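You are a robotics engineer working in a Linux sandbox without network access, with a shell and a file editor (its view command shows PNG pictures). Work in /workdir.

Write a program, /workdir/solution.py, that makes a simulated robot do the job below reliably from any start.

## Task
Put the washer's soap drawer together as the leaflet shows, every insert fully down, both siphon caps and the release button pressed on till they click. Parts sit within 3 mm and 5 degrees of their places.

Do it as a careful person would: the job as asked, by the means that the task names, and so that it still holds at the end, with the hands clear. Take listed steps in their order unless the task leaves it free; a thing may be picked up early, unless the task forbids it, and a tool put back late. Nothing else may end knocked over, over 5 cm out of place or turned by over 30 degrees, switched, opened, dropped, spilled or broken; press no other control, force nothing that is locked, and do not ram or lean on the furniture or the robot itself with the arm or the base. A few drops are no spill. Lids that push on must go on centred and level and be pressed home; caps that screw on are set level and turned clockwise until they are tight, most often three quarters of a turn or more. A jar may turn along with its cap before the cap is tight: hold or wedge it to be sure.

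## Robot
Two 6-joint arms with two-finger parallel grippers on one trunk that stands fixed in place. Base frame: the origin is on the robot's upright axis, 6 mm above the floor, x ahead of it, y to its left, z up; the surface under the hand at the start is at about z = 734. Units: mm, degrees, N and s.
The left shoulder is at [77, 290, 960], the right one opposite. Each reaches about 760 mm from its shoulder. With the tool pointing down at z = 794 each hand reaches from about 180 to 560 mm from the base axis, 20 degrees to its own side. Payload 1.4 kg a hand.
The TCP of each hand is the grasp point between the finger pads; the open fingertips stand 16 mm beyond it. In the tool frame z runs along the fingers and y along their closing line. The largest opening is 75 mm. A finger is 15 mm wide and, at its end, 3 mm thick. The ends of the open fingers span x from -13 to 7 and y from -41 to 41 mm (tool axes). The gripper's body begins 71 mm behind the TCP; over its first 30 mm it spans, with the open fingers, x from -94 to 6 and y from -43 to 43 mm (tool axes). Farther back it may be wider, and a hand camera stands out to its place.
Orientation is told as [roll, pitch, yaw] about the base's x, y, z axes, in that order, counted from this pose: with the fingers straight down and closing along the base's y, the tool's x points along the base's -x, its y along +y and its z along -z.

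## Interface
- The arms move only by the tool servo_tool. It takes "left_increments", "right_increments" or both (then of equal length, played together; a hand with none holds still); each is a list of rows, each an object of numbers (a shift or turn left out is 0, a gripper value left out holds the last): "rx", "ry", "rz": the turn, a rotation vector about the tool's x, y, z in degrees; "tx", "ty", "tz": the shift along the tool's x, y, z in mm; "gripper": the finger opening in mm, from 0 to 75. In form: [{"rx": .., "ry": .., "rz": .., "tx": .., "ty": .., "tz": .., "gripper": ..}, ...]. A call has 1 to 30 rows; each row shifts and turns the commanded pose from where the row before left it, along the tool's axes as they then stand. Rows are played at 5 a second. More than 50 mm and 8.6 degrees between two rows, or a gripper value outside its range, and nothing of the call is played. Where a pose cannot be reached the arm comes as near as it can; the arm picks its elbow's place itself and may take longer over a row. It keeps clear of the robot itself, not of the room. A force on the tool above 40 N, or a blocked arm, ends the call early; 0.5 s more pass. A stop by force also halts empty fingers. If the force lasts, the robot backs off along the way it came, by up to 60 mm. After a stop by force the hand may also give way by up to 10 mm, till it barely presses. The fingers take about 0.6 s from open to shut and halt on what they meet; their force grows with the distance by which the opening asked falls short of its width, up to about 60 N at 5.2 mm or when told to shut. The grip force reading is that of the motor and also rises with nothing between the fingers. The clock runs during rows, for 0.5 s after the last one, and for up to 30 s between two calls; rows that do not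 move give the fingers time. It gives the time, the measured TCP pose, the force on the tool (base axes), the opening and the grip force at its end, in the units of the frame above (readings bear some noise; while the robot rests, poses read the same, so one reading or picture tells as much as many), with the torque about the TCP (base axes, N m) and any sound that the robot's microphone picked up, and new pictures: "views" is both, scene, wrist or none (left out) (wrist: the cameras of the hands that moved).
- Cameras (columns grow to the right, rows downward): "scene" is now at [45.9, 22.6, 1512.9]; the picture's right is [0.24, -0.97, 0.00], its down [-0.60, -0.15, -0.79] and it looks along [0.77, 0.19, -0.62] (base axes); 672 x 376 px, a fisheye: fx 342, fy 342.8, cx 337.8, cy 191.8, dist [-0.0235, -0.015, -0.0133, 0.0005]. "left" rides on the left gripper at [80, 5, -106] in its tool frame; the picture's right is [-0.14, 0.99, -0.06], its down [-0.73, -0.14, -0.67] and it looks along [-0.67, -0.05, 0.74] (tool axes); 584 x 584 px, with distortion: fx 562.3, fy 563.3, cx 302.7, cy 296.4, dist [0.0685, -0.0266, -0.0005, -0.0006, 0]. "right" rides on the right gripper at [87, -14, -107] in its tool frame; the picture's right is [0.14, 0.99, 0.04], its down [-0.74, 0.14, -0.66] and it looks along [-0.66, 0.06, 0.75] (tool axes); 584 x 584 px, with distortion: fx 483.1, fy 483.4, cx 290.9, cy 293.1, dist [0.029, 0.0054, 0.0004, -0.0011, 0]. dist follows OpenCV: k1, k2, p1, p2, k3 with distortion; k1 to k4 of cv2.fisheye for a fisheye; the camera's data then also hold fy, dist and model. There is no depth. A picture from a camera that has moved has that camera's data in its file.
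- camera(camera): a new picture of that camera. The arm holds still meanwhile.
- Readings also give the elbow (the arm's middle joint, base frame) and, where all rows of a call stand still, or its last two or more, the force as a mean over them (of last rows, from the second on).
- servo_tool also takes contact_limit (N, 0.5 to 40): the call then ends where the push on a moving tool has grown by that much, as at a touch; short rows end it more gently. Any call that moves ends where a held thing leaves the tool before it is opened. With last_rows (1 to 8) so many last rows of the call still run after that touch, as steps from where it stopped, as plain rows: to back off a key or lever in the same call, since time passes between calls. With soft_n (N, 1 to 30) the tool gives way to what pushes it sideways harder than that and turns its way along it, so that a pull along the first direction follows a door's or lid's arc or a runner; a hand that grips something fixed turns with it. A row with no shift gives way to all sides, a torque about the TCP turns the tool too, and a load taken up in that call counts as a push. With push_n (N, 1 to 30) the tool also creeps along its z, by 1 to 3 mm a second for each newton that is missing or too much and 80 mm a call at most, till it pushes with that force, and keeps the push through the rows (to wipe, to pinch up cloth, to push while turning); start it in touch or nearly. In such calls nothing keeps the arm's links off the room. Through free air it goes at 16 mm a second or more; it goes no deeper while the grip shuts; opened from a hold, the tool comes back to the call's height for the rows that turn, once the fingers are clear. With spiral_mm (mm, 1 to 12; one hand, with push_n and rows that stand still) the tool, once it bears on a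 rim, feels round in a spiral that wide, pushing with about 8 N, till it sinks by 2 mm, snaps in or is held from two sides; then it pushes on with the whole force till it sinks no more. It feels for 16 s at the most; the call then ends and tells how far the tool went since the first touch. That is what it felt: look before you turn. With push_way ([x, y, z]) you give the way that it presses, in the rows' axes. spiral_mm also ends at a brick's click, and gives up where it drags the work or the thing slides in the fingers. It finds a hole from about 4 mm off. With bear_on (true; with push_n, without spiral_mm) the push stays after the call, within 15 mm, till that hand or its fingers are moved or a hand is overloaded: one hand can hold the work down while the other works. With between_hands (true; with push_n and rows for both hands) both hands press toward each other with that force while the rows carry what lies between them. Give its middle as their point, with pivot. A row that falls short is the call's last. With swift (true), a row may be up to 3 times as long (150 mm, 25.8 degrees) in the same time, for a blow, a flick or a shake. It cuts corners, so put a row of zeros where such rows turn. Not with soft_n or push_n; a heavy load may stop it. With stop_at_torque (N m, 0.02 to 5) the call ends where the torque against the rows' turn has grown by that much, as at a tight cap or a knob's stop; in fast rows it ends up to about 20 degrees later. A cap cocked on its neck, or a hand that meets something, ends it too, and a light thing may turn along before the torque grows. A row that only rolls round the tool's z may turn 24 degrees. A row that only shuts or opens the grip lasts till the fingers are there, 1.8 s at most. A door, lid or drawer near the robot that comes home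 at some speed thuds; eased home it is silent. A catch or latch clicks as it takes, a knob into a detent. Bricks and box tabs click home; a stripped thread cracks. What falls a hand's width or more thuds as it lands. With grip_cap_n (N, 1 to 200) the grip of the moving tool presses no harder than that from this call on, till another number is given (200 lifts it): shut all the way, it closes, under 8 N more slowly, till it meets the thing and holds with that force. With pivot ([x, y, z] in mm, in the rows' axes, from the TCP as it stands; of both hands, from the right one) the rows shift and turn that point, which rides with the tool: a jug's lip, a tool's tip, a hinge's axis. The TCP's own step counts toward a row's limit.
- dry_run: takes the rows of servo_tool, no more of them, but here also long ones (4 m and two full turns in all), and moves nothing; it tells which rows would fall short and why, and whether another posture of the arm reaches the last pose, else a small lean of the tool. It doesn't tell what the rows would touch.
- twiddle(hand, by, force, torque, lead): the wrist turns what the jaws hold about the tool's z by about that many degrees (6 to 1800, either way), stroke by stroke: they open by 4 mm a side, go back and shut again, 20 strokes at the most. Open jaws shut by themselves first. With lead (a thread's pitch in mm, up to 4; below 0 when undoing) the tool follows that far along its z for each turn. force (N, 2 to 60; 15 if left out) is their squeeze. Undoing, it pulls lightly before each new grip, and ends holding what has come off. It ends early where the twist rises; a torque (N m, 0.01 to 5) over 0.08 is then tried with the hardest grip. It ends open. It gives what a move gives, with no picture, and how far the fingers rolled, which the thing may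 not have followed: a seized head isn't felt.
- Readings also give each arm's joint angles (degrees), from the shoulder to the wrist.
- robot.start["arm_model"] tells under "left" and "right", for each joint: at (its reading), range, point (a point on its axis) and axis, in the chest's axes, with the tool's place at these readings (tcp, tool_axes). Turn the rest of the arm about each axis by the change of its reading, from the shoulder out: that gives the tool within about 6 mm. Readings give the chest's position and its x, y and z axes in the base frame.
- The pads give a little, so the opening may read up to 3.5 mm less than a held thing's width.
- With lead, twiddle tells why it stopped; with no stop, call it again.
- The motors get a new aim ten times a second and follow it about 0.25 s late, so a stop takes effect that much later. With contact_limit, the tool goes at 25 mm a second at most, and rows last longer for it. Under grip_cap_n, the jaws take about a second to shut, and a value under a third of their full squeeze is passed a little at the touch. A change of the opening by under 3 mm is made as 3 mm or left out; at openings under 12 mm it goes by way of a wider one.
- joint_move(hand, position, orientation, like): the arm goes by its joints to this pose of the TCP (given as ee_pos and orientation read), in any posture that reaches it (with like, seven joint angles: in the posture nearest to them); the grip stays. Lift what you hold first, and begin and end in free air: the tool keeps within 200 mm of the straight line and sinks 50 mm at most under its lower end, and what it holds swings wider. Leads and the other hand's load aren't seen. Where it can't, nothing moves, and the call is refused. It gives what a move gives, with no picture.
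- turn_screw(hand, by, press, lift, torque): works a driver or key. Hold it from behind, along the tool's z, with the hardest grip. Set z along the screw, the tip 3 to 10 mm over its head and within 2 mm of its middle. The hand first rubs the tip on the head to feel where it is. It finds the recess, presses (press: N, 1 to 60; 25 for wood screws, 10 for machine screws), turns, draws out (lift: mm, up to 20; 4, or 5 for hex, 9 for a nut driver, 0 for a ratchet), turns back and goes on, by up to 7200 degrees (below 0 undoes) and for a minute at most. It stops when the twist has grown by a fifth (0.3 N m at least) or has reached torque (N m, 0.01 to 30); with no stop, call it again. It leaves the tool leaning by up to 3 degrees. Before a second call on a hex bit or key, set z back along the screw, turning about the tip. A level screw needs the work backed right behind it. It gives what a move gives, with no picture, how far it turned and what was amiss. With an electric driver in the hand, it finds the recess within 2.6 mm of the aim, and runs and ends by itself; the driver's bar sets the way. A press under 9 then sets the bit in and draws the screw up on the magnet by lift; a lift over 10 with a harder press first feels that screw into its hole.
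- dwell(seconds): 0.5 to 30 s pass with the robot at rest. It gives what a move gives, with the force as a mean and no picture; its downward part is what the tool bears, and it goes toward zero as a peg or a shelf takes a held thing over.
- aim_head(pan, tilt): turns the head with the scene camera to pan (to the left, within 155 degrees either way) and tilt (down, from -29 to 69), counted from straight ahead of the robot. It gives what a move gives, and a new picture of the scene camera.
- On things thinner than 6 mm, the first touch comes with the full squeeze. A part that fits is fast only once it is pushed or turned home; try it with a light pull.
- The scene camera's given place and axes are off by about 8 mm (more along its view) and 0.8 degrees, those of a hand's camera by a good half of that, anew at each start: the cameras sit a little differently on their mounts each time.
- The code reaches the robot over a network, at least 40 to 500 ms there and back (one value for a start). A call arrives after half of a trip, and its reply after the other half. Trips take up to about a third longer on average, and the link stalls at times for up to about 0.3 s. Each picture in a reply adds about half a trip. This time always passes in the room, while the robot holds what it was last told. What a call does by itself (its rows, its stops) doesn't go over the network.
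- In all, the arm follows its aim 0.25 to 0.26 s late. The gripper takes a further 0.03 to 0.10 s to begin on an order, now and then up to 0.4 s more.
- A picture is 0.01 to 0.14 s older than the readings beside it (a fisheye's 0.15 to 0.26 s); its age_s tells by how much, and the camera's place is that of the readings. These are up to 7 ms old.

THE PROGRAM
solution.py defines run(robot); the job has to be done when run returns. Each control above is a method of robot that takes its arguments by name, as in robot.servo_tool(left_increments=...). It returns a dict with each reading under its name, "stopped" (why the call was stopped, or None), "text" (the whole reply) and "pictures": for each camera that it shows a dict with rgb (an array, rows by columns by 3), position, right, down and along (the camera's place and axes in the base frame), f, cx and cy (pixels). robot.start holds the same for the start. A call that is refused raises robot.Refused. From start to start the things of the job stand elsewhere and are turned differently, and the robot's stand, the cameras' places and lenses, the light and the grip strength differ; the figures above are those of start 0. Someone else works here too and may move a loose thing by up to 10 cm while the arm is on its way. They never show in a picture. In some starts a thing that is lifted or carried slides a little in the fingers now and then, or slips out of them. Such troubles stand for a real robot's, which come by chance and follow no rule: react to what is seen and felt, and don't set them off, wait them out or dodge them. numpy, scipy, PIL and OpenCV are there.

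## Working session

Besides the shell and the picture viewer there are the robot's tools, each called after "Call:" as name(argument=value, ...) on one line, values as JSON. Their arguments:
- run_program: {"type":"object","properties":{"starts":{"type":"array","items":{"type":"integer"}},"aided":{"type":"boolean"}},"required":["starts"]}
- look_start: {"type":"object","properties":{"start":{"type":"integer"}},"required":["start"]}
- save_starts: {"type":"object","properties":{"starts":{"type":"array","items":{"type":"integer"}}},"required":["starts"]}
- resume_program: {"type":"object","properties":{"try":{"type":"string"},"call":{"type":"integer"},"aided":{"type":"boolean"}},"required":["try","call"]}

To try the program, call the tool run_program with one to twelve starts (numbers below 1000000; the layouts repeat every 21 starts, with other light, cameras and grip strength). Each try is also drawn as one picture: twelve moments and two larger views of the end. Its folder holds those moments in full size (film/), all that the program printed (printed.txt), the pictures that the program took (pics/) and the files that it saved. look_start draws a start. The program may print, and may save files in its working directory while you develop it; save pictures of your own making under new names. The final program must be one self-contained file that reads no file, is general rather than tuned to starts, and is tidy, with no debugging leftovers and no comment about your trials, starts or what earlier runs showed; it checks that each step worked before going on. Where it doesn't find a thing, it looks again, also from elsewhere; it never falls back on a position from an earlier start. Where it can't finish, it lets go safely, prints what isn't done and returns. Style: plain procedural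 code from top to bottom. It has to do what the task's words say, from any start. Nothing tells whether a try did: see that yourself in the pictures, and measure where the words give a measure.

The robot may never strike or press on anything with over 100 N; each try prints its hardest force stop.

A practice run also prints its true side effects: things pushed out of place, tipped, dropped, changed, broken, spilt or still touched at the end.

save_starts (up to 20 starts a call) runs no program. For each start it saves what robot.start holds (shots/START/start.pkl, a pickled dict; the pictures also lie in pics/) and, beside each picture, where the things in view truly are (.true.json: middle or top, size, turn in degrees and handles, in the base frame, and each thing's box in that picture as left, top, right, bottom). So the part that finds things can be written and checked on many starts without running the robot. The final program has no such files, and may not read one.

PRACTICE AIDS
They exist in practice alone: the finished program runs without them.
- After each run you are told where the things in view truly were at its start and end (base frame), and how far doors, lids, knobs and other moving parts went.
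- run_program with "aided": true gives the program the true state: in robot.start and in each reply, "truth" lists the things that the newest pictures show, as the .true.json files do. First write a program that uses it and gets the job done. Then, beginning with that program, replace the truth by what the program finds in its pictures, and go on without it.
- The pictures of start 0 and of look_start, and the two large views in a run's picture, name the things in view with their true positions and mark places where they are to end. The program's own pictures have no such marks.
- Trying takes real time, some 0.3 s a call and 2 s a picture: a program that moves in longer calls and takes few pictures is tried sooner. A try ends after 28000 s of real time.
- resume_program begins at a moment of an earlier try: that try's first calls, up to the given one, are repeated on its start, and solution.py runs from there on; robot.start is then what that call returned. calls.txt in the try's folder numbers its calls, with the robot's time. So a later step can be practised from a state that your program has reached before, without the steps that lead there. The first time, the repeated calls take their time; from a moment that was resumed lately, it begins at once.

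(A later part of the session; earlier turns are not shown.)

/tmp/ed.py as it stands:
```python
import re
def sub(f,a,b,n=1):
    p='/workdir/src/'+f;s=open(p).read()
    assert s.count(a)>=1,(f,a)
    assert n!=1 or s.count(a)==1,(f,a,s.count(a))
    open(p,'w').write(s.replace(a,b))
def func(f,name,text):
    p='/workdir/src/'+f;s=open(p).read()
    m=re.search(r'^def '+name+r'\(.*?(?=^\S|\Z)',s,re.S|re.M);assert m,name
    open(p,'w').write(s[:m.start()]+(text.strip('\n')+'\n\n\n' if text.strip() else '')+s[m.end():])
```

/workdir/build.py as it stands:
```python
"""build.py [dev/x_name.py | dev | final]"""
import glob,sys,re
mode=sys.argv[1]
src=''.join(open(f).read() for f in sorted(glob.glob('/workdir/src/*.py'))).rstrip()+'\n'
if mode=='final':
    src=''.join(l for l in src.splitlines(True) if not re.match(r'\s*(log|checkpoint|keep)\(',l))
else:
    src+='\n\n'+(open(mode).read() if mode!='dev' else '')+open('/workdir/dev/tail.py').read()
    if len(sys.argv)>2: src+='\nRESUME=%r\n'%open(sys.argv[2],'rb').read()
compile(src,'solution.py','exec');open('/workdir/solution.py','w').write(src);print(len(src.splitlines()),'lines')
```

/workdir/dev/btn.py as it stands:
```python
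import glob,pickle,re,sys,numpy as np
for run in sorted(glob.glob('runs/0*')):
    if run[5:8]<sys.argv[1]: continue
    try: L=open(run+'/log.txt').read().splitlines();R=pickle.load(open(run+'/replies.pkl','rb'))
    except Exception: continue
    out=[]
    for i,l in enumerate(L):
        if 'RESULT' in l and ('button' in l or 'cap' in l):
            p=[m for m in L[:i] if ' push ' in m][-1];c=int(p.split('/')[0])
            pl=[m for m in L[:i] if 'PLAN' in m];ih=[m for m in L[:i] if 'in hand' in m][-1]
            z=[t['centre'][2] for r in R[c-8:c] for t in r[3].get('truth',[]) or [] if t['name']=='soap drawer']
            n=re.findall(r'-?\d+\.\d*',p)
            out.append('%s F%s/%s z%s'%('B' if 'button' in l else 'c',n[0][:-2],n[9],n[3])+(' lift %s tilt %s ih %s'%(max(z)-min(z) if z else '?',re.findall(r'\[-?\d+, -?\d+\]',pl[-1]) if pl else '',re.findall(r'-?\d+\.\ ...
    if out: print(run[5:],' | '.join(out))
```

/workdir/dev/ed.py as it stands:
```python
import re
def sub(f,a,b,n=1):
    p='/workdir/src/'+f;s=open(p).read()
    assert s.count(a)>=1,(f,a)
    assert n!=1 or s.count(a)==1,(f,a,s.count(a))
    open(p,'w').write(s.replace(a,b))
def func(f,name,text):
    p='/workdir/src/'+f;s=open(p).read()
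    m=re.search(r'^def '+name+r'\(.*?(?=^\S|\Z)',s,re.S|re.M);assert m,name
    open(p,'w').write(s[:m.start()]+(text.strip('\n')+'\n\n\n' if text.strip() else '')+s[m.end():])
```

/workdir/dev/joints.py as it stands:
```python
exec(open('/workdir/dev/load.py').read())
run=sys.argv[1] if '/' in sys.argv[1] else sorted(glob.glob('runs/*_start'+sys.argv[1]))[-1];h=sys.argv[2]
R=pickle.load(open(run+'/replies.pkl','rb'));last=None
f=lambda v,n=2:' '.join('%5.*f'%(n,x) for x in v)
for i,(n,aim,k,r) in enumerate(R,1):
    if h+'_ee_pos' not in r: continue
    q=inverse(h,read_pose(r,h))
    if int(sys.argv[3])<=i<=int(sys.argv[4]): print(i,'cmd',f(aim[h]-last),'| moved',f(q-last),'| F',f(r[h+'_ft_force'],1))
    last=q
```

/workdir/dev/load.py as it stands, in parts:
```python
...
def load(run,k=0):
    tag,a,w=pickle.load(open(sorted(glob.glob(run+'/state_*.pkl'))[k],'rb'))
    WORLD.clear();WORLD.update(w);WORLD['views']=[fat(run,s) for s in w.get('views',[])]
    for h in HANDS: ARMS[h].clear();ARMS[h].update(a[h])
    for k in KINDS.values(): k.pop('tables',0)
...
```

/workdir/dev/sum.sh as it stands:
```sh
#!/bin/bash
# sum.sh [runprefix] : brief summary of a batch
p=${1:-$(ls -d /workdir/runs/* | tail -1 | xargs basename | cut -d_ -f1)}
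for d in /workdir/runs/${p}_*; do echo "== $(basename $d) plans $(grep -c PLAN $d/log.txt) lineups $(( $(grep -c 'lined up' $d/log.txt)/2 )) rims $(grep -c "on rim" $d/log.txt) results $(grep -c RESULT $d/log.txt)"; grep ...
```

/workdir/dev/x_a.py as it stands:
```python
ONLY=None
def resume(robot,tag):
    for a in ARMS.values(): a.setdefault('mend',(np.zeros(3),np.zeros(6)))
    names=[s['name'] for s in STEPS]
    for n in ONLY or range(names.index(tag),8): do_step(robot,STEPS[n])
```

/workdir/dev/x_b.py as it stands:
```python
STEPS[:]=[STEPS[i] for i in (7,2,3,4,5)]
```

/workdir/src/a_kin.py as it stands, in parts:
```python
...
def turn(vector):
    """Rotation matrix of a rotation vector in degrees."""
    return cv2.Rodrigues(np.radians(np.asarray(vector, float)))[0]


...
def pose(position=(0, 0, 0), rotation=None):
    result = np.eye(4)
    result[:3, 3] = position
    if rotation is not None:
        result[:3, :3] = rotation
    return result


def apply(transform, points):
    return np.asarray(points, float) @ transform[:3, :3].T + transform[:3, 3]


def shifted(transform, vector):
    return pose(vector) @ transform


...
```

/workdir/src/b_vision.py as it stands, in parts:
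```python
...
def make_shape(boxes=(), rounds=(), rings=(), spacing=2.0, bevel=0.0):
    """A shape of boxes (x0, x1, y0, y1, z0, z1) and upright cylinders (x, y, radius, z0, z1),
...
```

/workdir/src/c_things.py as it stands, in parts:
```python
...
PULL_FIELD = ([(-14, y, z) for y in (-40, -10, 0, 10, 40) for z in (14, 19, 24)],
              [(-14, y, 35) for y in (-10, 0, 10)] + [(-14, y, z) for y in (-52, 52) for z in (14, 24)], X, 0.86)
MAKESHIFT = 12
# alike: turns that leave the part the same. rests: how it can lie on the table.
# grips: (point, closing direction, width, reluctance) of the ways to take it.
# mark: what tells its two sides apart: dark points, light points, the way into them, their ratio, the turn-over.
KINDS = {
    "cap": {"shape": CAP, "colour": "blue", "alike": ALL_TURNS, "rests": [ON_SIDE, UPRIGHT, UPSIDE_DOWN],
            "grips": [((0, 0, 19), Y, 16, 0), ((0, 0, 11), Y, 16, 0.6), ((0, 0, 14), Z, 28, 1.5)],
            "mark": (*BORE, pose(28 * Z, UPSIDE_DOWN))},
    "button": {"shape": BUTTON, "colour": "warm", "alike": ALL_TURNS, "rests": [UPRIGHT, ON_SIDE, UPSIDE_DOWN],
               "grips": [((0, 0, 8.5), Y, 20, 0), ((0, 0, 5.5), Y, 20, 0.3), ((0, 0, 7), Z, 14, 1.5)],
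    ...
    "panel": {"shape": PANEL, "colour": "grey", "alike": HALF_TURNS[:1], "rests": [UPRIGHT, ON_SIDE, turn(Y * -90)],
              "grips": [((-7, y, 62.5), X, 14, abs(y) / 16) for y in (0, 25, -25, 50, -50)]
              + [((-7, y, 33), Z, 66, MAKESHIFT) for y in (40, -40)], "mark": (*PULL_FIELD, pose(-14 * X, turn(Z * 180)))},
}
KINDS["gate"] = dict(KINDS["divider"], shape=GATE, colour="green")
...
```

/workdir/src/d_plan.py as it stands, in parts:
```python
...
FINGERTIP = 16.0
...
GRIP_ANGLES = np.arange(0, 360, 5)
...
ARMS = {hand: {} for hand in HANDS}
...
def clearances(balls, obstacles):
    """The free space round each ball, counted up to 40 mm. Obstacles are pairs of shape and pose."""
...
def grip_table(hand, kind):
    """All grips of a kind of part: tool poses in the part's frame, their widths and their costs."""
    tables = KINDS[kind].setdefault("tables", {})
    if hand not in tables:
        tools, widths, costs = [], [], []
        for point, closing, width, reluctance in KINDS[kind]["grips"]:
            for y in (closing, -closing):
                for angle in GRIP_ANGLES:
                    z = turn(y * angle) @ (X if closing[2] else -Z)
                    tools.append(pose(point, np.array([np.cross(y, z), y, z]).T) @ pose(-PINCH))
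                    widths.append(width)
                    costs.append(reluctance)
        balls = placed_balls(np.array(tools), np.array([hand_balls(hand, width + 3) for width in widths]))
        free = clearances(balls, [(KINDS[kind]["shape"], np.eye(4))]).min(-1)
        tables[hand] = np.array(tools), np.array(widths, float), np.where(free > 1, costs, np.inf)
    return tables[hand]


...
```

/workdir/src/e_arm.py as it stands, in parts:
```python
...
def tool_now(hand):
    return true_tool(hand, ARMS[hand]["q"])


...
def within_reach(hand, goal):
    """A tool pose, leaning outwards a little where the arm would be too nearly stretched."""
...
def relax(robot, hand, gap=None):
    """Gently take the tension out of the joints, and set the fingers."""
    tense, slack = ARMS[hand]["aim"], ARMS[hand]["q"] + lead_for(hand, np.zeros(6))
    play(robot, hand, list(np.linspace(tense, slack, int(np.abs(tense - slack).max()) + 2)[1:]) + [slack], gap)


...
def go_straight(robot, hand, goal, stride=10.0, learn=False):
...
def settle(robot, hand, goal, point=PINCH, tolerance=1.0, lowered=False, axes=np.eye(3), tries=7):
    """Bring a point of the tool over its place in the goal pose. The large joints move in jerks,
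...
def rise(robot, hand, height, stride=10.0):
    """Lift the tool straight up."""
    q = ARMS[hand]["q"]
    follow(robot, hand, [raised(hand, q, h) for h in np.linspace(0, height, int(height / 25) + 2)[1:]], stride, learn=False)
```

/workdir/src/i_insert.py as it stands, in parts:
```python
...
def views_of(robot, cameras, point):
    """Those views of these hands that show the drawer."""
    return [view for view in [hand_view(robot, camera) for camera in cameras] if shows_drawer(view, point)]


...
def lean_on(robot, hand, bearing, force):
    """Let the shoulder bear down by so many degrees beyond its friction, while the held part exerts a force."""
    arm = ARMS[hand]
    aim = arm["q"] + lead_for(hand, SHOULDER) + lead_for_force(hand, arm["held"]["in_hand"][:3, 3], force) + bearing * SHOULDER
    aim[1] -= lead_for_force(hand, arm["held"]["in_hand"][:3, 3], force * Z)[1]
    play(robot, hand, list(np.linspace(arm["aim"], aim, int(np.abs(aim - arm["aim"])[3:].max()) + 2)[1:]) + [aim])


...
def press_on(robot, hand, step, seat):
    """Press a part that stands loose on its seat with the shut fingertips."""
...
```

```bash
cd /workdir && python - <<'E'
exec(open('dev/ed.py').read())
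sub('c_things.py','''              "grips": [((-7, y, 62.5), X, 14, abs(y) / 16) for y in (0, 25, -25, 50, -50)]
              + [((-7, y, 33), Z, 66, MAKESHIFT) for y in (40, -40)], "mark": (*PULL_FIELD, pose(-14 * X, turn(Z * 180)))},
''','''              "grips": ([((-7, y, 62.5), X, 14, abs(y) / 16) for y in (0, 25, -25, 50, -50)]
                        + [((-7, y, 64.8), X, 14, abs(y) / 16 + 0.2) for y in (0, 25, -25)]
                        + [((-7, y, 33), Z, 66, MAKESHIFT) for y in (40, -40)]),
              "keep off": [make_shape([(0, 7, -35, 35, 48, 54.3)])],
              "mark": (*PULL_FIELD, pose(-14 * X, turn(Z * 180)))},
''')
sub('c_things.py','''# grips: (point, closing direction, width, reluctance) of the ways to take it.
''','''# grips: (point, closing direction, width, reluctance) of the ways to take it. keep off: what a finger could catch on.
''')
sub('d_plan.py','''        free = clearances(balls, [(KINDS[kind]["shape"], np.eye(4))]).min(-1)
''','''        free = clearances(balls, [(shape, np.eye(4)) for shape in [KINDS[kind]["shape"], *KINDS[kind].get("keep off", ())]]).min(-1)
''')
E
python - <<'E'
exec(open('/workdir/dev/load.py').read())
load('runs/024_start218',-1)
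g,w,c=grip_table('left','panel')
for i,row in enumerate(np.isfinite(c).reshape(-1,72)):
    if i%2==0: print(KINDS['panel']['grips'][i//2][0],sorted((GRIP_ANGLES[row]+180)%360-180))
E
ls runs/024_start214/state_* runs/024_start222/state_* runs/024_start210/state_* | tr '\n' ' '
```

```text
(-7, 0, 62.5) [np.int64(-85), np.int64(-80), np.int64(-75), np.int64(-10), np.int64(-5), np.int64(0), np.int64(5)]
(-7, 25, 62.5) [np.int64(-95), np.int64(-90), np.int64(-85), np.int64(-80), np.int64(-75), np.int64(-10), np.int64(-5), np.int64(0), np.int64(5)]
(-7, -25, 62.5) [np.int64(-80), np.int64(-75), np.int64(-10), np.int64(-5), np.int64(0), np.int64(5)]
(-7, 50, 62.5) [np.int64(-180), np.int64(-175), np.int64(-170), np.int64(-165), np.int64(-160), np.int64(-155), np.int64(-150), np.int64(-145), np.int64(-140), np.int64(-135), np.int64(-130), np.int64(-125), np.int64(-120), np.int64(-115), np.int64(-110), np.int64(-105), np.int64(-100), np.int64(-95), np.int64(-90), np.int64(-85), np.int64(-80), np.int64(-75), np.int64(-70), np.int64(-65), np.int64(-60), np.int64(-55), np.int64(-50), np.int64(-45), np.int64(-40), np.int64(-35), np.int64(-30), np.int64(-25), np.int64(-20), np.int64(-15), np.int64(-10), np.int64(-5), np.int64(0), np.int64(5), np.int64(10), np.int64(15), np.int64(20), np.int64(25), np.int64(30), np.int64(35), np.int64(170), np.int64(175)]
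(-7, -50, 62.5) [np.int64(-60), np.int64(-55), np.int64(-50), np.int64(-45), np.int64(-40), np.int64(-35), np.int64(-30), np.int64(-25), np.int64(-20), np.int64(-15), np.int64(-10), np.int64(-5), np.int64(0), np.int64(5), np.int64(10), np.int64(15), np.int64(20), np.int64(25), np.int64(30), np.int64(35), np.int64(40), np.int64(45), np.int64(50), np.int64(55), np.int64(60), np.int64(65), np.int64(70), np.int64(75), np.int64(80), np.int64(85), np.int64(90), np.int64(95), np.int64(100), np.int64(105), np.int64(110), np.int64(115), np.int64(120), np.int64(125), np.int64(130), np.int64(135), np.int64(140)]
(-7, 0, 64.8) [np.int64(-90), np.int64(-85), np.int64(-80), np.int64(-75), np.int64(-70), np.int64(-65), np.int64(-60), np.int64(-55), np.int64(-50), np.int64(-45), np.int64(-40), np.int64(-35), np.int64(-30), np.int64(-25), np.int64(-20), np.int64(-15), np.int64(-10), np.int64(-5), np.int64(0), np.int64(5), np.int64(10), np.int64(15), np.int64(20), np.int64(25), np.int64(30), np.int64(35), np.int64(40)]
(-7, 25, 64.8) [np.int64(-110), np.int64(-105), np.int64(-100), np.int64(-95), np.int64(-90), np.int64(-85), np.int64(-80), np.int64(-75), np.int64(-70), np.int64(-65), np.int64(-60), np.int64(-55), np.int64(-50), np.int64(-45), np.int64(-40), np.int64(-35), np.int64(-30), np.int64(-25), np.int64(-20), np.int64(-15), np.int64(-10), np.int64(-5), np.int64(0), np.int64(5), np.int64(10), np.int64(15), np.int64(20), np.int64(25), np.int64(30), np.int64(35), np.int64(40)]
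(-7, -25, 64.8) [np.int64(-80), np.int64(-75), np.int64(-70), np.int64(-65), np.int64(-60), np.int64(-55), np.int64(-50), np.int64(-45), np.int64(-40), np.int64(-35), np.int64(-30), np.int64(-25), np.int64(-20), np.int64(-15), np.int64(-10), np.int64(-5), np.int64(0), np.int64(5), np.int64(10), np.int64(15), np.int64(20), np.int64(25), np.int64(30), np.int64(35), np.int64(40)]
(-7, 40, 33) [np.int64(-180), np.int64(-175), np.int64(-170), np.int64(-165), np.int64(-160), np.int64(-155), np.int64(-150), np.int64(-145), np.int64(-140), np.int64(-135), np.int64(-130), np.int64(-125), np.int64(-120), np.int64(-115), np.int64(-110), np.int64(-105), np.int64(-100), np.int64(-95), np.int64(-90), np.int64(-85), np.int64(-80), np.int64(-75), np.int64(-70), np.int64(-65), np.int64(-60), np.int64(-55), np.int64(-50), np.int64(-45), np.int64(-40), np.int64(-35), np.int64(-30), np.int64(-25), np.int64(-20), np.int64(-15), np.int64(-10), np.int64(-5), np.int64(0), np.int64(5), np.int64(10), np.int64(15), np.int64(20), np.int64(25), np.int64(30), np.int64(35), np.int64(110), np.int64(115), np.int64(120), np.int64(125), np.int64(130), np.int64(135), np.int64(140), np.int64(145), np.int64(150), np.int64(155), np.int64(160), np.int64(165), np.int64(170), np.int64(175)]
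(-7, -40, 33) [np.int64(-180), np.int64(-175), np.int64(-170), np.int64(-165), np.int64(-160), np.int64(-155), np.int64(-150), np.int64(-145), np.int64(-70), np.int64(-65), np.int64(-60), np.int64(-55), np.int64(-50), np.int64(-45), np.int64(-40), np.int64(-35), np.int64(-30), np.int64(-25), np.int64(-20), np.int64(-15), np.int64(-10), np.int64(-5), np.int64(0), np.int64(5), np.int64(10), np.int64(15), np.int64(20), np.int64(25), np.int64(30), np.int64(35), np.int64(40), np.int64(45), np.int64(50), np.int64(55), np.int64(60), np.int64(65), np.int64(70), np.int64(75), np.int64(80), np.int64(85), np.int64(90), np.int64(95), np.int64(100), np.int64(105), np.int64(110), np.int64(115), np.int64(120), np.int64(125), np.int64(130), np.int64(135), np.int64(140), np.int64(145), np.int64(150), np.int64(155), np.int64(160), np.int64(165), np.int64(170), np.int64(175)]
runs/024_start210/state_0029.pkl runs/024_start210/state_0042.pkl runs/024_start210/state_0075.pkl runs/024_start210/state_0104.pkl runs/024_start210/state_0144.pkl runs/024_start210/state_0167.pkl runs/024_start210/state_0208.pkl runs/024_start210/state_0248.pkl runs/024_start210/state_0284.pkl runs/024_start210/state_0324.pkl runs/024_start210/state_0365.pkl runs/024_start210/state_0406.pkl runs/024_start210/state_0430.pkl runs/024_start214/state_0029.pkl runs/024_start214/state_0060.pkl runs/024_start214/state_0095.pkl runs/024_start214/state_0115.pkl runs/024_start214/state_0139.pkl runs/024_start214/state_0175.pkl runs/024_start214/state_0217.pkl runs/024_start214/state_0258.pkl runs/024_start214/state_0299.pkl runs/024_start214/state_0340.pkl runs/024_start214/state_0362.pkl runs/024_start214/state_0523.pkl runs/024_start214/state_0565.pkl runs/024_start214/state_0594.pkl runs/024_start214/state_0610.pkl runs/024_start214/state_0625.pkl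 runs/024_start222/state_0029.pkl runs/024_start222/state_0052.pkl runs/024_start222/state_0076.pkl runs/024_start222/state_0117.pkl runs/024_start222/state_0136.pkl runs/024_start222/state_0175.pkl runs/024_start222/state_0214.pkl runs/024_start222/state_0264.pkl runs/024_start222/state_0309.pkl runs/024_start222/state_0352.pkl runs/024_start222/state_0459.pkl 
```

```bash
cd /workdir && python build.py dev/x_a.py runs/024_start222/state_0352.pkl
```

```text
2167 lines
```

Call:
resume_program(try="024_start222", call=352, aided=true)

```text
start 222: the program ran to its end; ended at 792 s after 86 calls; force stops 0; side effects: none; picture: runs/025_start222/film.png
truly, at the start (base frame, mm): grey divider middle [551.0, 140.0, 791.0], turned -90.0 degrees; green liquid gate middle [453.0, 171.0, 791.0], turned 85.0 degrees; yellow strainer middle [336.0, -222.0, 779.0], turned 85.0 degrees; blue grille middle [495.0, -334.0, 772.0], turned 84.0 degrees; front panel middle [417.0, 282.0, 793.0], turned 173.0 degrees; blue siphon cap middle [583.0, 197.0, 768.0], turned -31.0 degrees; blue siphon cap middle [561.0, -378.0, 768.0], turned 168.0 degrees; orange release button middle [404.0, -431.0, 755.0], turned 150.0 degrees; soap drawer middle [459.0, -61.0, 784.0], turned -95.0 degrees; drawer work board middle [499.0, -53.0, 761.0], turned -95.0 degrees
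truly, at the end (base frame, mm): grey divider middle [489.0, -53.0, 795.0], turned -95.0 degrees; green liquid gate middle [433.0, -23.0, 795.0], turned 85.0 degrees; yellow strainer middle [423.0, -132.0, 795.0], turned 85.0 degrees; blue grille middle [484.0, -108.0, 812.0], turned 85.0 degrees; front panel middle [470.0, 71.0, 794.0], turned -95.0 degrees; blue siphon cap middle [494.0, 5.0, 782.0], turned -176.0 degrees; orange release button middle [449.0, -177.0, 803.0], turned 112.0 degrees; soap drawer middle [459.0, -61.0, 784.0], turned -95.0 degrees; drawer work board middle [499.0, -53.0, 761.0], turned -95.0 degrees; soap drawer leaflet middle [748.0, -68.0, 881.0], turned -92.0 degrees
calls 86 pics 20 sim 791 real 167 wait 155 mem 174
```

```bash
cd /workdir && d=$(ls -d runs/* | tail -1); echo $d; grep -v "  land\|   end\|  feel\|drawer\|regis" $d/log.txt | cut -c1-150
```

```text
runs/025_start222
0/0 checkpoint release button
2/1 inspect button 0.8 [ 0.2  0.4 -0.2 -0.  -0.   0. ]
2/1   plan cost 0.74
2/1 PLAN release button button right True False 46.0 [0, 0] [ 411.3 -421.4  746.3] [ 449.8 -167.2  795.5]
4/2 take button 0.71 96 [-1.3 -1.3  0.  -0.  -0.   3.3]
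6/2   descend [-2.5  1.9  0.2] 0
12/2 gripped 18.5 [-0.7  2.7  0.3 -0.2  0.4 -0. ]
14/2 lift [-0.7  0.5 -2.2]
19/4 in hand 2 0.52 79 [-2.3  0.   0.2 -0.   0.  -0. ]
20/4 lined up [ 0.5 -1.4  0.   0.3 -1.1 -0.1] [-2.1  1.7  6.2 -0.2 -0.1  0.1]
22/6 in hand 2 0.57 76 [-2.2  0.   0.1 -0.  -0.  -0. ]
24/6 lined up [-0.6 -0.4  0.   1.3 -0.8  0.2] [-1.2  2.9  6.4  0.2 -1.1 -0.2]
29/6   push 0.0 [-0.1 -0.2  1.1 -0.  -0.2 -0.1] [ 4.   1.4 -0.5] 18.5
30/6   push 4.0 [-2.3 -1.3 -0.3 -0.1 -0.   0.5] [1.6 0.  5.7] 18.5
31/6   push 8.0 [-2.2 -1.1 -0.8 -0.2  0.4  0.1] [ 0.4 -0.7 11. ] 18.5
32/6 !! None ['heard: snap']
32/6   push 12.0 [-1.7 -1.6 -2.3 -0.2  0.2  0.2] [-0.4 -2.4 14.1] 18.5
33/6 relaxed [-0.6  2.  -0.4]
39/8 RESULT release button 0.67 [-0.  -0.  -1.  -0.1 -0.  -0. ] ['snap']
39/8 checkpoint front panel
41/9 inspect panel 0.63 [-1.7  2.  -1.3  0.  -0.5  0.1]
41/9   plan cost 0.49
41/9 PLAN front panel panel left True False 40.0 [-10, -10] [402.1 292.  758.7] [464.1  77.9 759.8]
43/10 take panel 0.66 419 [ 1.2 -0.5  0.  -0.1  0.4  0.2]
45/10   descend [ 0.6 -1.1  0. ] 0
47/10 gripped 13.4 [ 0.5 -0.6  0.5 -0.1 -0.3 -0.3]
49/10 lift [-0.8 -0.4 -3.2]
54/12 in hand 2 0.63 741 [-0.2  0.1 -1.1 -0.1  0.5  0. ]
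56/12 lined up [-0.3 -0.9  0.   0.3 -1.4  0.2] [-0.8  0.5  0.7 -1.3 -0.5 -0.2]
58/14 in hand 2 0.6 745 [-0.2  0.1 -1.2 -0.1  0.4  0. ]
60/14 lined up [ 0.3 -0.6  0.   0.  -1.3 -0.1] [-0.4 -0.   0.9 -1.1 -0.1  0.1]
64/16 in hand 2 0.6 730 [-0.3  0.2 -1.  -0.1  0.5  0. ]
64/16   on rim [ -3.7 -12.8  -1.7   3.4  -0.    0.6]
70/18 in hand 2 0.61 704 [-0.1  0.2 -1.1 -0.1  0.4  0.1]
70/18   on rim [ -0.8 -12.   -1.8   3.6  -0.7   0.4]
74/18   push 0.0 [-2.4  0.9 24.3  0.2  0.1  0.2] [-4.5  2.1 -2.3] 13.4
75/18   push 0.0 [-0.4  0.5 11.2  0.2  0.2 -0. ] [-0.3 -0.2  0. ] 13.4
76/18   push 0.0 [-0.8  0.2  0.6 -0.1  0.2  0.1] [ 3.8 -2.   6.1] 13.4
77/18   push 0.0 [-1.5  0.8  1.   0.1  0.3  0.1] [ 4.6 -1.8  4.6] 13.4
78/18   push 4.0 [-1.3  0.8  0.1  0.   0.1  0.2] [ 2.5 -1.9  6.8] 13.4
79/18   push 8.0 [-0.1 -0.1 -0.8  0.3  0.1 -0.1] [ 3.  -0.9  9.7] 13.4
80/18 relaxed [1.2 1.3 1.2]
86/20 RESULT front panel 0.67 [-0.4  1.  -0.1  0.4 -0.1 -0.1] []
```

```bash
cd /workdir && cat dev/x_a.py > dev/x_b.py && cat >> dev/x_b.py <<'E'

_push=push_home
def push_home(robot,hand,step,home,point):
    if step['snaps'] and ARMS[hand]['held']:
        lean_on(robot,hand,1.1,-2*Z);relax(robot,hand);return True
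    return _push(robot,hand,step,home,point)
E
python build.py dev/x_b.py
```

```text
2171 lines
```

Call:
run_program(starts=[226,227,228,229,230,235], aided=true)

```text
start 226: the program ran to its end; ended at 1087 s after 527 calls; force stops 0; side effects: none; picture: runs/026_start226/film.png
truly, at the start (base frame, mm): grey divider middle [454.0, 185.0, 785.0], turned 87.0 degrees; green liquid gate middle [559.0, 179.0, 785.0], turned -93.0 degrees; yellow strainer middle [450.0, -231.0, 785.0], turned 92.0 degrees; blue grille middle [587.0, -369.0, 765.0], turned 42.0 degrees; front panel middle [424.0, 257.0, 787.0], turned -72.0 degrees; blue siphon cap middle [612.0, 32.0, 762.0], turned -154.0 degrees; blue siphon cap middle [630.0, -190.0, 749.0], turned 14.0 degrees; orange release button middle [390.0, -344.0, 761.0], turned 80.0 degrees; soap drawer middle [466.0, -48.0, 778.0], turned -93.0 degrees; drawer work board middle [506.0, -38.0, 755.0], turned -93.0 degrees
truly, at the end (base frame, mm): grey divider middle [495.0, -38.0, 789.0], turned 86.0 degrees; green liquid gate middle [438.0, -10.0, 789.0], turned -93.0 degrees; yellow strainer middle [432.0, -119.0, 789.0], turned 87.0 degrees; blue grille middle [492.0, -94.0, 805.0], turned 87.0 degrees; front panel middle [473.0, 84.0, 788.0], turned -93.0 degrees; blue siphon cap middle [499.0, 20.0, 776.0], turned 96.0 degrees; orange release button middle [459.0, -164.0, 797.0], turned 94.0 degrees
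The soap drawer is put together.
calls 527 pics 119 sim 1087 real 1306 wait 1093 mem 544

start 227: the program ran to its end; ended at 479 s after 245 calls; force stops 0; side effects: none; picture: runs/026_start227/film.png
truly, at the start (base frame, mm): grey divider middle [444.0, 116.0, 779.0], turned 93.0 degrees; green liquid gate middle [565.0, 148.0, 779.0], turned 95.0 degrees; yellow strainer middle [515.0, -278.0, 779.0], turned -132.0 degrees; blue grille middle [604.0, -393.0, 759.0], turned 167.0 degrees; front panel middle [445.0, 175.0, 781.0], turned -64.0 degrees; blue siphon cap middle [569.0, 108.0, 756.0], turned 84.0 degrees; blue siphon cap middle [516.0, 98.0, 756.0], turned 101.0 degrees; orange release button middle [502.0, -445.0, 743.0], turned 19.0 degrees
truly, at the end (base frame, mm): grey divider middle [444.0, 116.0, 779.0], turned 93.0 degrees; green liquid gate middle [565.0, 148.0, 779.0], turned 95.0 degrees; yellow strainer middle [515.0, -278.0, 779.0], turned -132.0 degrees; blue grille middle [604.0, -393.0, 759.0], turned 167.0 degrees; front panel middle [445.0, 175.0, 781.0], turned -64.0 degrees; blue siphon cap middle [566.0, 108.0, 756.0], turned 173.0 degrees; blue siphon cap middle [529.0, -18.0, 771.0], turned -106.0 degrees; orange release button middle [502.0, -445.0, 743.0], turned 19.0 degrees
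Stopped because the left hand cannot reach its goal. Not done: first siphon cap, second siphon cap, divider, grille, liquid gate, strainer, release button, front panel.
calls 245 pics 51 sim 479 real 542 wait 390 mem 550

start 228: the program ran to its end; ended at 1055 s after 518 calls; force stops 0; side effects: none; picture: runs/026_start228/film.png
truly, at the start (base frame, mm): grey divider middle [445.0, 179.0, 779.0], turned 95.0 degrees; yellow strainer middle [430.0, -226.0, 779.0], turned -147.0 degrees; blue grille middle [596.0, -203.0, 759.0], turned 79.0 degrees; front panel middle [532.0, 282.0, 781.0], turned -113.0 degrees; blue siphon cap middle [637.0, -105.0, 756.0], turned 122.0 degrees; blue siphon cap middle [545.0, -364.0, 756.0], turned -45.0 degrees; soap drawer middle [485.0, -29.0, 772.0], turned -86.0 degrees; drawer work board middle [524.0, -15.0, 749.0], turned -86.0 degrees
truly, at the end (base frame, mm): grey divider middle [513.0, -16.0, 783.0], turned 94.0 degrees; green liquid gate middle [453.0, 5.0, 783.0], turned 94.0 degrees; yellow strainer middle [460.0, -104.0, 783.0], turned -86.0 degrees; blue grille middle [517.0, -72.0, 799.0], turned 94.0 degrees; front panel middle [475.0, 103.0, 782.0], turned -86.0 degrees; blue siphon cap middle [509.0, 42.0, 770.0], turned -32.0 degrees; orange release button middle [492.0, -145.0, 791.0], turned 134.0 degrees
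The soap drawer is put together.
calls 518 pics 112 sim 1055 real 1193 wait 983 mem 551

start 229: the program ran to its end; ended at 751 s after 437 calls; force stops 0; side effects: none; picture: runs/026_start229/film.png
truly, at the start (base frame, mm): grey divider middle [408.0, 288.0, 782.0], turned 100.0 degrees; green liquid gate middle [515.0, 284.0, 782.0], turned 97.0 degrees; yellow strainer middle [492.0, -152.0, 782.0], turned -175.0 degrees; blue grille middle [562.0, -240.0, 763.0], turned 167.0 degrees; front panel middle [455.0, 319.0, 784.0], turned -100.0 degrees; blue siphon cap middle [592.0, -69.0, 759.0], turned 80.0 degrees; blue siphon cap middle [554.0, -95.0, 759.0], turned 96.0 degrees; orange release button middle [452.0, -297.0, 758.0], turned -43.0 degrees; soap drawer middle [476.0, 46.0, 775.0], turned -83.0 degrees; drawer work board middle [514.0, 62.0, 752.0], turned -83.0 degrees
truly, at the end (base frame, mm): grey divider middle [408.0, 288.0, 782.0], turned 100.0 degrees; green liquid gate middle [515.0, 284.0, 782.0], turned 97.0 degrees; yellow strainer middle [492.0, -152.0, 782.0], turned -175.0 degrees; blue grille middle [562.0, -240.0, 763.0], turned 167.0 degrees; front panel middle [454.0, 319.0, 784.0], turned -100.0 degrees; blue siphon cap middle [510.0, 2.0, 774.0], turned 119.0 degrees; blue siphon cap middle [495.0, 124.0, 773.0], turned -158.0 degrees; orange release button middle [452.0, -297.0, 758.0], turned -43.0 degrees
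Stopped because the right hand cannot reach its goal. Not done: second siphon cap, divider, grille, liquid gate, strainer, release button, front panel.
calls 437 pics 85 sim 751 real 895 wait 690 mem 550

start 230: the program ran to its end; ended at 603 s after 342 calls; force stops 0; side effects: none; picture: runs/026_start230/film.png
truly, at the start (base frame, mm): grey divider middle [468.0, 116.0, 789.0], turned 101.0 degrees; green liquid gate middle [560.0, 136.0, 789.0], turned 92.0 degrees; yellow strainer middle [382.0, -417.0, 783.0], turned 126.0 degrees; blue grille middle [549.0, -414.0, 770.0], turned 105.0 degrees; front panel middle [563.0, 199.0, 791.0], turned -81.0 degrees; blue siphon cap middle [691.0, 96.0, 754.0], turned -148.0 degrees; blue siphon cap middle [615.0, -258.0, 766.0], turned 131.0 degrees; orange release button middle [395.0, -220.0, 753.0], turned 180.0 degrees; soap drawer middle [488.0, -98.0, 782.0], turned -88.0 degrees; drawer work board middle [527.0, -85.0, 759.0], turned -88.0 degrees
truly, at the end (base frame, mm): grey divider middle [468.0, 116.0, 789.0], turned 101.0 degrees; green liquid gate middle [560.0, 136.0, 789.0], turned 92.0 degrees; yellow strainer middle [382.0, -417.0, 783.0], turned 126.0 degrees; blue grille middle [549.0, -414.0, 770.0], turned 105.0 degrees; front panel middle [563.0, 199.0, 791.0], turned -81.0 degrees; blue siphon cap middle [514.0, -17.0, 782.0], turned 69.0 degrees; orange release button middle [395.0, -220.0, 753.0], turned 180.0 degrees
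Stopped because the right hand cannot reach its goal. Not done: first siphon cap, second siphon cap, divider, grille, liquid gate, strainer, release button, front panel.
calls 342 pics 68 sim 603 real 706 wait 543 mem 550

start 235: the program ran to its end; ended at 531 s after 302 calls; force stops 0; side effects: none; picture: runs/026_start235/film.png
truly, at the start (base frame, mm): grey divider middle [482.0, 218.0, 787.0], turned 96.0 degrees; green liquid gate middle [572.0, 171.0, 787.0], turned 78.0 degrees; yellow strainer middle [409.0, -362.0, 787.0], turned 179.0 degrees; blue grille middle [500.0, -276.0, 767.0], turned 2.0 degrees; front panel middle [494.0, 264.0, 789.0], turned 101.0 degrees; blue siphon cap middle [661.0, 224.0, 764.0], turned 101.0 degrees; blue siphon cap middle [646.0, -205.0, 758.0], turned 8.0 degrees; orange release button middle [359.0, -307.0, 754.0], turned 92.0 degrees; soap drawer middle [484.0, -35.0, 780.0], turned -96.0 degrees; drawer work board middle [525.0, -28.0, 757.0], turned -96.0 degrees
truly, at the end (base frame, mm): grey divider middle [482.0, 217.0, 787.0], turned 96.0 degrees; green liquid gate middle [572.0, 171.0, 787.0], turned 78.0 degrees; yellow strainer middle [409.0, -362.0, 787.0], turned 179.0 degrees; blue grille middle [500.0, -276.0, 767.0], turned 2.0 degrees; front panel middle [494.0, 264.0, 789.0], turned 101.0 degrees; blue siphon cap middle [520.0, 32.0, 779.0], turned 148.0 degrees; orange release button middle [359.0, -307.0, 754.0], turned 92.0 degrees
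Stopped because the left hand cannot reach its goal. Not done: first siphon cap, second siphon cap, divider, grille, liquid gate, strainer, release button, front panel.
calls 302 pics 68 sim 531 real 637 wait 466 mem 550
```

```bash
cd /workdir && bash dev/sum.sh; python dev/btn.py 026
```

```text
== 026_start226 plans 13 lineups 9 rims 9 results 8
33/15 TROUBLE the cap is not where it should be
== 026_start227 plans 10 lineups 4 rims 0 results 0
105/25 TROUBLE the right hand cannot reach its goal
136/31 TROUBLE the right hand cannot reach its goal
146/33 TROUBLE the fingers missed the cap
157/35 TROUBLE the fingers missed the cap
168/37 TROUBLE the fingers missed the cap
180/39 TROUBLE the fingers missed the cap
213/45 TROUBLE the left hand cannot reach its goal
243/51 TROUBLE the left hand cannot reach its goal
== 026_start228 plans 14 lineups 8 rims 6 results 8
136/31 !! stopped in row 5 (left hand): the held thing left the tool; the commanded pose is now the measured one []
136/31 TROUBLE the left arm was stopped: stopped in row 5 (left hand): the held thing left the tool; the commanded pose is now the measured one
136/31 TROUBLE the cap is not where it should be
468/100 TROUBLE the fingers missed the panel
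== 026_start229 plans 13 lineups 9 rims 1 results 1
204/40 TROUBLE the right hand cannot reach its goal
236/46 TROUBLE the right hand cannot reach its goal
273/55 TROUBLE the left hand cannot reach its goal
303/61 TROUBLE the right hand cannot reach its goal
332/67 TROUBLE the right hand cannot reach its goal
363/73 TROUBLE the right hand cannot reach its goal
402/79 TROUBLE the right hand cannot reach its goal
435/85 TROUBLE the right hand cannot reach its goal
== 026_start230 plans 10 lineups 8 rims 0 results 0
110/26 TROUBLE the right hand cannot reach its goal
143/32 TROUBLE the right hand cannot reach its goal
174/38 TROUBLE the right hand cannot reach its goal
208/44 TROUBLE the right hand cannot reach its goal
243/50 TROUBLE the right hand cannot reach its goal
273/56 TROUBLE the right hand cannot reach its goal
304/62 TROUBLE the right hand cannot reach its goal
340/68 TROUBLE the right hand cannot reach its goal
== 026_start235 plans 9 lineups 8 rims 0 results 0
86/22 TROUBLE the left hand cannot reach its goal
115/28 TROUBLE the left hand cannot reach its goal
147/35 TROUBLE the left hand cannot reach its goal
181/42 TROUBLE the left hand cannot reach its goal
209/48 TROUBLE the left hand cannot reach its goal
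239/55 TROUBLE the left hand cannot reach its goal
266/61 TROUBLE the left hand cannot reach its goal
300/68 TROUBLE the left hand cannot reach its goal
026_start226 c F16/19.8 z-3.5 | c F20/21.2 z-3.9 | B F16/19.3 z-1.7 lift 0.0 tilt ['[0, 0]'] ih ['-0.', '-0.1']
026_start228 c F16/17.4 z-3.5 | c F16/18.9 z-2.6 | B F16/18. z-3.3 lift 0.0 tilt ['[0, 0]'] ih ['0.5', '0.']
026_start229 c F16/17.8 z-2.3
```

```bash
cd /workdir && awk -F/ '$1>=100 && $1<=182' runs/026_start227/log.txt | grep -v "  land\|   end\|  feel\|drawer\|regis" | cut -c1-170; awk -F/ '$1>=75 && $1<=87' runs/026_start235/log.txt | cut -c1-150; python dev/joints.py runs/026_start235 left 84 86
```

```text
105/25 TROUBLE the right hand cannot reach its goal
105/25 checkpoint first siphon cap
107/26    spot cap [540.    0.  749.3] [0] 0.6 0.67
107/26 inspect cap 0.6 [  5.    4.5 -20.5   0.6  -1.1  -5.6]
107/26   plan cost 3.51
107/26 PLAN first siphon cap cap right True False 42.0 [-35, -35] [530.7  -7.2 749.3] [524.3 -10.2 754.1]
110/27   descend [ 0.7 -0.3  0.1] 0
112/27 gripped 13.9 [ 1.6 -1.2  0.9  0.1  0.  -0.1]
114/27 lift [ 0.1  0.6 -2.9]
119/29 in hand 2 0.42 88 [ 3.7 -0.  -8.1  0.   2.1 -0. ]
119/29 in hand 2 0.66 83 [ 2.3 -0.  -8.6  0.   5.8 -0. ]
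120/29 lined up [ 0.6  1.   0.   0.8 -0.8  0. ] [-0.5  1.7  8.1 -0.1 -0.3 -0. ]
122/31 in hand 2 0.63 60 [ 1.8 -0.  -8.3 -0.   5.3 -0. ]
126/31 lined up [ 0.   0.1  0.  -0.  -0.6 -0.2] [-1.1  2.1  7.1  0.1  0.5  0.2]
136/31 TROUBLE the right hand cannot reach its goal
136/31 checkpoint first siphon cap
138/32 inspect cap 0.51 [-11.9  -4.8  -2.6   0.    0.   -6. ]
138/32   plan cost 3.44
138/32 PLAN first siphon cap cap right True False 42.0 [-24, -25] [513.6 -16.2 767.3] [524.3 -10.2 754.1]
140/33 take cap 0.33 52 [-5.   1.8 -0.8 -0.  -0.  -2.5]
142/33   descend [ 0.7 -0.5 -1.7] 0
144/33 gripped 0.0 [-0.3  0.1  1.6  0.2  0.4 -0.3]
146/33 TROUBLE the fingers missed the cap
146/33 checkpoint first siphon cap
148/34 inspect cap 0.55 [ 6.3 -6.  -1.2 -0.   0.   7.8]
148/34   plan cost 3.18
148/34 PLAN first siphon cap cap right True False 42.0 [-24, -25] [519.9 -22.2 766.1] [524.3 -10.2 754.1]
150/35 take cap 0.45 51 [-10.4   7.7  -1.6  -0.    0.   -1.3]
152/35   descend [1.7 0.5 1. ] 0
155/35 gripped 0.0 [-0.8 -2.8  1.  -0.5  0.6  0.4]
157/35 TROUBLE the fingers missed the cap
157/35 checkpoint first siphon cap
159/36 inspect cap 0.6 [-4.3  2.6 -0.5  0.   0.  -6.3]
159/36   plan cost 5.18
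159/36 PLAN first siphon cap cap right True False 34.0 [-24, -25] [515.6 -19.6 765.6] [524.3 -10.2 754.1]
161/37 take cap 0.43 50 [-6.3  3.4 -0.9 -0.   0.   2.7]
163/37   descend [2.5 0.4 0.5] 0
166/37 gripped 0.0 [-1.5  0.6  4.4  0.5  0.9 -0.3]
168/37 TROUBLE the fingers missed the cap
168/37 checkpoint first siphon cap
170/38 inspect cap 0.64 [ 2.5 -0.9 -0.2 -0.   0.  -6.5]
170/38   plan cost 3.49
170/38 PLAN first siphon cap cap left True False 42.0 [-29, -30] [518.1 -20.5 765.4] [524.3 -10.2 754.1]
173/39 take cap 0.37 51 [-6.8  6.7 -1.1 -0.   0.  -0.2]
175/39   descend [ 0.4 -1.3  0.7] 0
178/39 gripped 0.0 [ 1.7 -2.4 10.  -0.8 -0.7 -0.7]
180/39 TROUBLE the fingers missed the cap
180/39 checkpoint first siphon cap
182/40    spot cap [535.  -20.  749.3] [0] 0.7 0.7
182/40 inspect cap 0.7 [-13.6  -2.1 -16.1   0.8   0.2 171.7]
182/40   plan cost 5.58
182/40 PLAN first siphon cap cap left True False 42.0 [-35, -35] [530.5 -15.1 749.1] [524.3 -10.2 754.1]
75/20 lined up [ 0.7 -0.2  0.  -0.7 -0.5 -0.3] [0.8 1.3 6.9 0.1 0.3 0.3]
77/22   drawer left 0.65 603 [-0.6 -1.4  0.3 -0.1 -0.2 -0.1]
77/22   drawer right 0.7 1499 [ 0.3 -0.   0.  -0.  -0.  -0.1]
77/22 in hand 2 0.65 90 [-1.  -0.   2.2  0.   1.4 -0. ]
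78/22 lined up [ 0.4  0.4  0.  -0.4 -1.  -0.1] [ 1.4  1.5  6.4 -0.4 -0.   0.1]
79/22   land 1.1 [ 0.8 -0.3 -0.1 -1.1  0.3  0. ] [-0.8  0.1  1. ]
80/22   land 1.1 [ 0.1 -1.1 -5.4 -1.4  0.4 -0. ] [-2.5  2.6  0.5]
86/22 TROUBLE the left hand cannot reach its goal
86/22 checkpoint first siphon cap
84 cmd -0.06 -0.10 -0.18 -0.06  0.03  0.06 | moved  0.00  0.00  0.00  0.00  0.00  0.00 | F   0.8   0.5  -0.4
85 cmd -0.05 -0.08 -0.23 -0.04  0.03  0.06 | moved  0.00  0.00  0.00  0.00  0.00  0.00 | F  -0.3   0.6  -0.1
86 cmd -0.05 -4.16 -7.93  9.84  0.03  0.06 | moved  0.09 -2.43 -6.86  9.28 -0.03 -0.08 | F   0.2   0.3  -2.0
```

```bash
cd /workdir && python - <<'E'
exec(open('dev/ed.py').read())
func('i_insert.py','press_on','''def press_on(robot, hand, step, seat):
    """Press a part that was let go loose on its seat with the lowest corner of the shut fingertips."""
    top, rotation = apply(seat, KINDS[step["kind"]]["shape"]["size"] * Z), tool_now(hand)[:3, :3]
    corner = np.array([np.clip(-60 * rotation[2, 0], -5, 5), 0, FINGERTIP])
    home = within_reach(hand, pose(top, rotation) @ pose(-corner))
    relax(robot, hand, 0)
    views_of(robot, [hand], top)
    go_straight(robot, hand, shifted(home, 8 * Z), 7)
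    settle(robot, hand, home, corner)
    push_home(robot, hand, step, home, corner)
    rise(robot, hand, 50, 7)
''')
E
sed -n 1,200p dev/x_drop.py; for s in 14 15 16; do grep -n "TROUBLE\|DROP" runs/023_start$s/log.txt | cut -c1-150 | head -24; done
```

```text
DROP={'divider','gate','grille','strainer','panel'}
DROPPED=set();_take=take
def take(robot,part,move):
    _take(robot,part,move)
    if part['kind'] in DROP and part['kind'] not in DROPPED and move['final']:
        DROPPED.add(part['kind']);h=move['hand'];rng=np.random.default_rng(int(abs(move['start'][1,3]))//10+SEED)
        a=tool_now(h);b=move['target']@inv(part['in_hand']);b[2,3]=a[2,3]+35;a[2,3]+=35;f=min(rng.uniform(0,1.1),1)
        travel(robot,h,joints_for(h,nudged(a,difference(b,a,a[:3,3])*f,a[:3,3])))
        log('DROP',part['kind'],f)
        play(robot,h,[ARMS[h]['aim']]*2,part['width']+10);play(robot,h,[ARMS[h]['aim']]*2,0)
SEED=0
def run(robot):
    get_bearings(robot);survey(robot);find_parts(robot)
    for step in STEPS:
        if step['kind'] in DROP:
            try: do_step(robot,step)
            except Trouble as e:
                print('FAILED',step['name'],e);log('FAILED',e)
                for p in WORLD['parts']:
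                    if p['kind']==step['kind']: p['done']=True
def resume(robot,tag):
    DROP.clear();do_step(robot,[s for s in STEPS if s['name']==tag][0])
50:43/15 DROP divider 0.76
51:47/15 TROUBLE the divider is not where it should be
78:67/21 TROUBLE the fingers missed the divider
94:73/24 TROUBLE the divider cannot be gripped where it lies
104:77/26 TROUBLE the divider cannot be gripped where it lies
116:92/28 TROUBLE the fingers missed the divider
123:94/29 TROUBLE the divider cannot be gripped where it lies
133:98/31 TROUBLE the divider cannot be gripped where it lies
137:100/32 TROUBLE the divider cannot be gripped where it lies
149:114/34 DROP grille 0.54
150:118/34 TROUBLE the grille is not where it should be
176:172/45 TROUBLE the grille could not be passed to the other hand
233:240/60 DROP gate 0.76
234:244/60 TROUBLE the gate is not where it should be
293:277/75 TROUBLE the gate is not to be found
351:310/90 TROUBLE the gate is not to be found
409:343/105 TROUBLE the gate is not to be found
482:382/123 TROUBLE the gate is not to be found
539:415/138 TROUBLE the gate is not to be found
597:448/153 TROUBLE the gate is not to be found
655:481/168 TROUBLE the gate is not to be found
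667:493/170 DROP strainer 0.77
668:497/170 TROUBLE the strainer is not where it should be
722:556/185 DROP panel 0.18
53:41/15 DROP divider 0.44
54:45/15 TROUBLE the divider is not where it should be
101:105/28 DROP grille 0.2
102:109/28 TROUBLE the grille is not where it should be
152:165/43 DROP gate 0.91
153:169/43 TROUBLE the gate is not where it should be
234:213/64 TROUBLE the gate is not to be found
299:249/81 TROUBLE the gate is not to be found
379:291/101 TROUBLE the gate is not to be found
444:327/118 TROUBLE the gate is not to be found
498:355/131 TROUBLE the gate is not where it should be
573:395/150 TROUBLE the gate is not to be found
640:431/167 TROUBLE the gate is not to be found
652:442/169 DROP strainer 0.54
653:446/169 TROUBLE the strainer is not where it should be
733:554/190 DROP panel 0.14
734:558/190 TROUBLE the panel is not where it should be
55:42/15 DROP divider 0.44
57:46/15 TROUBLE the divider is not where it should be
86:61/22 TROUBLE the divider is not where it should be
123:93/31 TROUBLE the fingers missed the cap
154:126/39 TROUBLE the divider is not where it should be
178:140/45 TROUBLE the divider is not where it should be
221:162/55 TROUBLE the divider cannot be gripped where it lies
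233:166/57 TROUBLE the divider cannot be gripped where it lies
242:170/59 TROUBLE the divider cannot be gripped where it lies
254:186/61 DROP grille 0.2
255:190/61 TROUBLE the grille is not where it should be
268:201/66 TROUBLE the grille is not where it should be
319:271/81 DROP gate 0.44
320:275/81 TROUBLE the gate is not where it should be
367:298/92 TROUBLE the gate is not where it should be
538:385/134 TROUBLE the gate is not where it should be
631:435/158 TROUBLE the gate is not where it should be
766:501/190 TROUBLE the gate is not to be found
966:600/238 TROUBLE the gate is not to be found
1127:682/278 TROUBLE the gate is not to be found
1288:762/317 TROUBLE the gate is not to be found
1300:776/319 DROP strainer 0.76
1301:780/319 TROUBLE the strainer is not where it should be
1372:875/339 DROP panel 0.18
```

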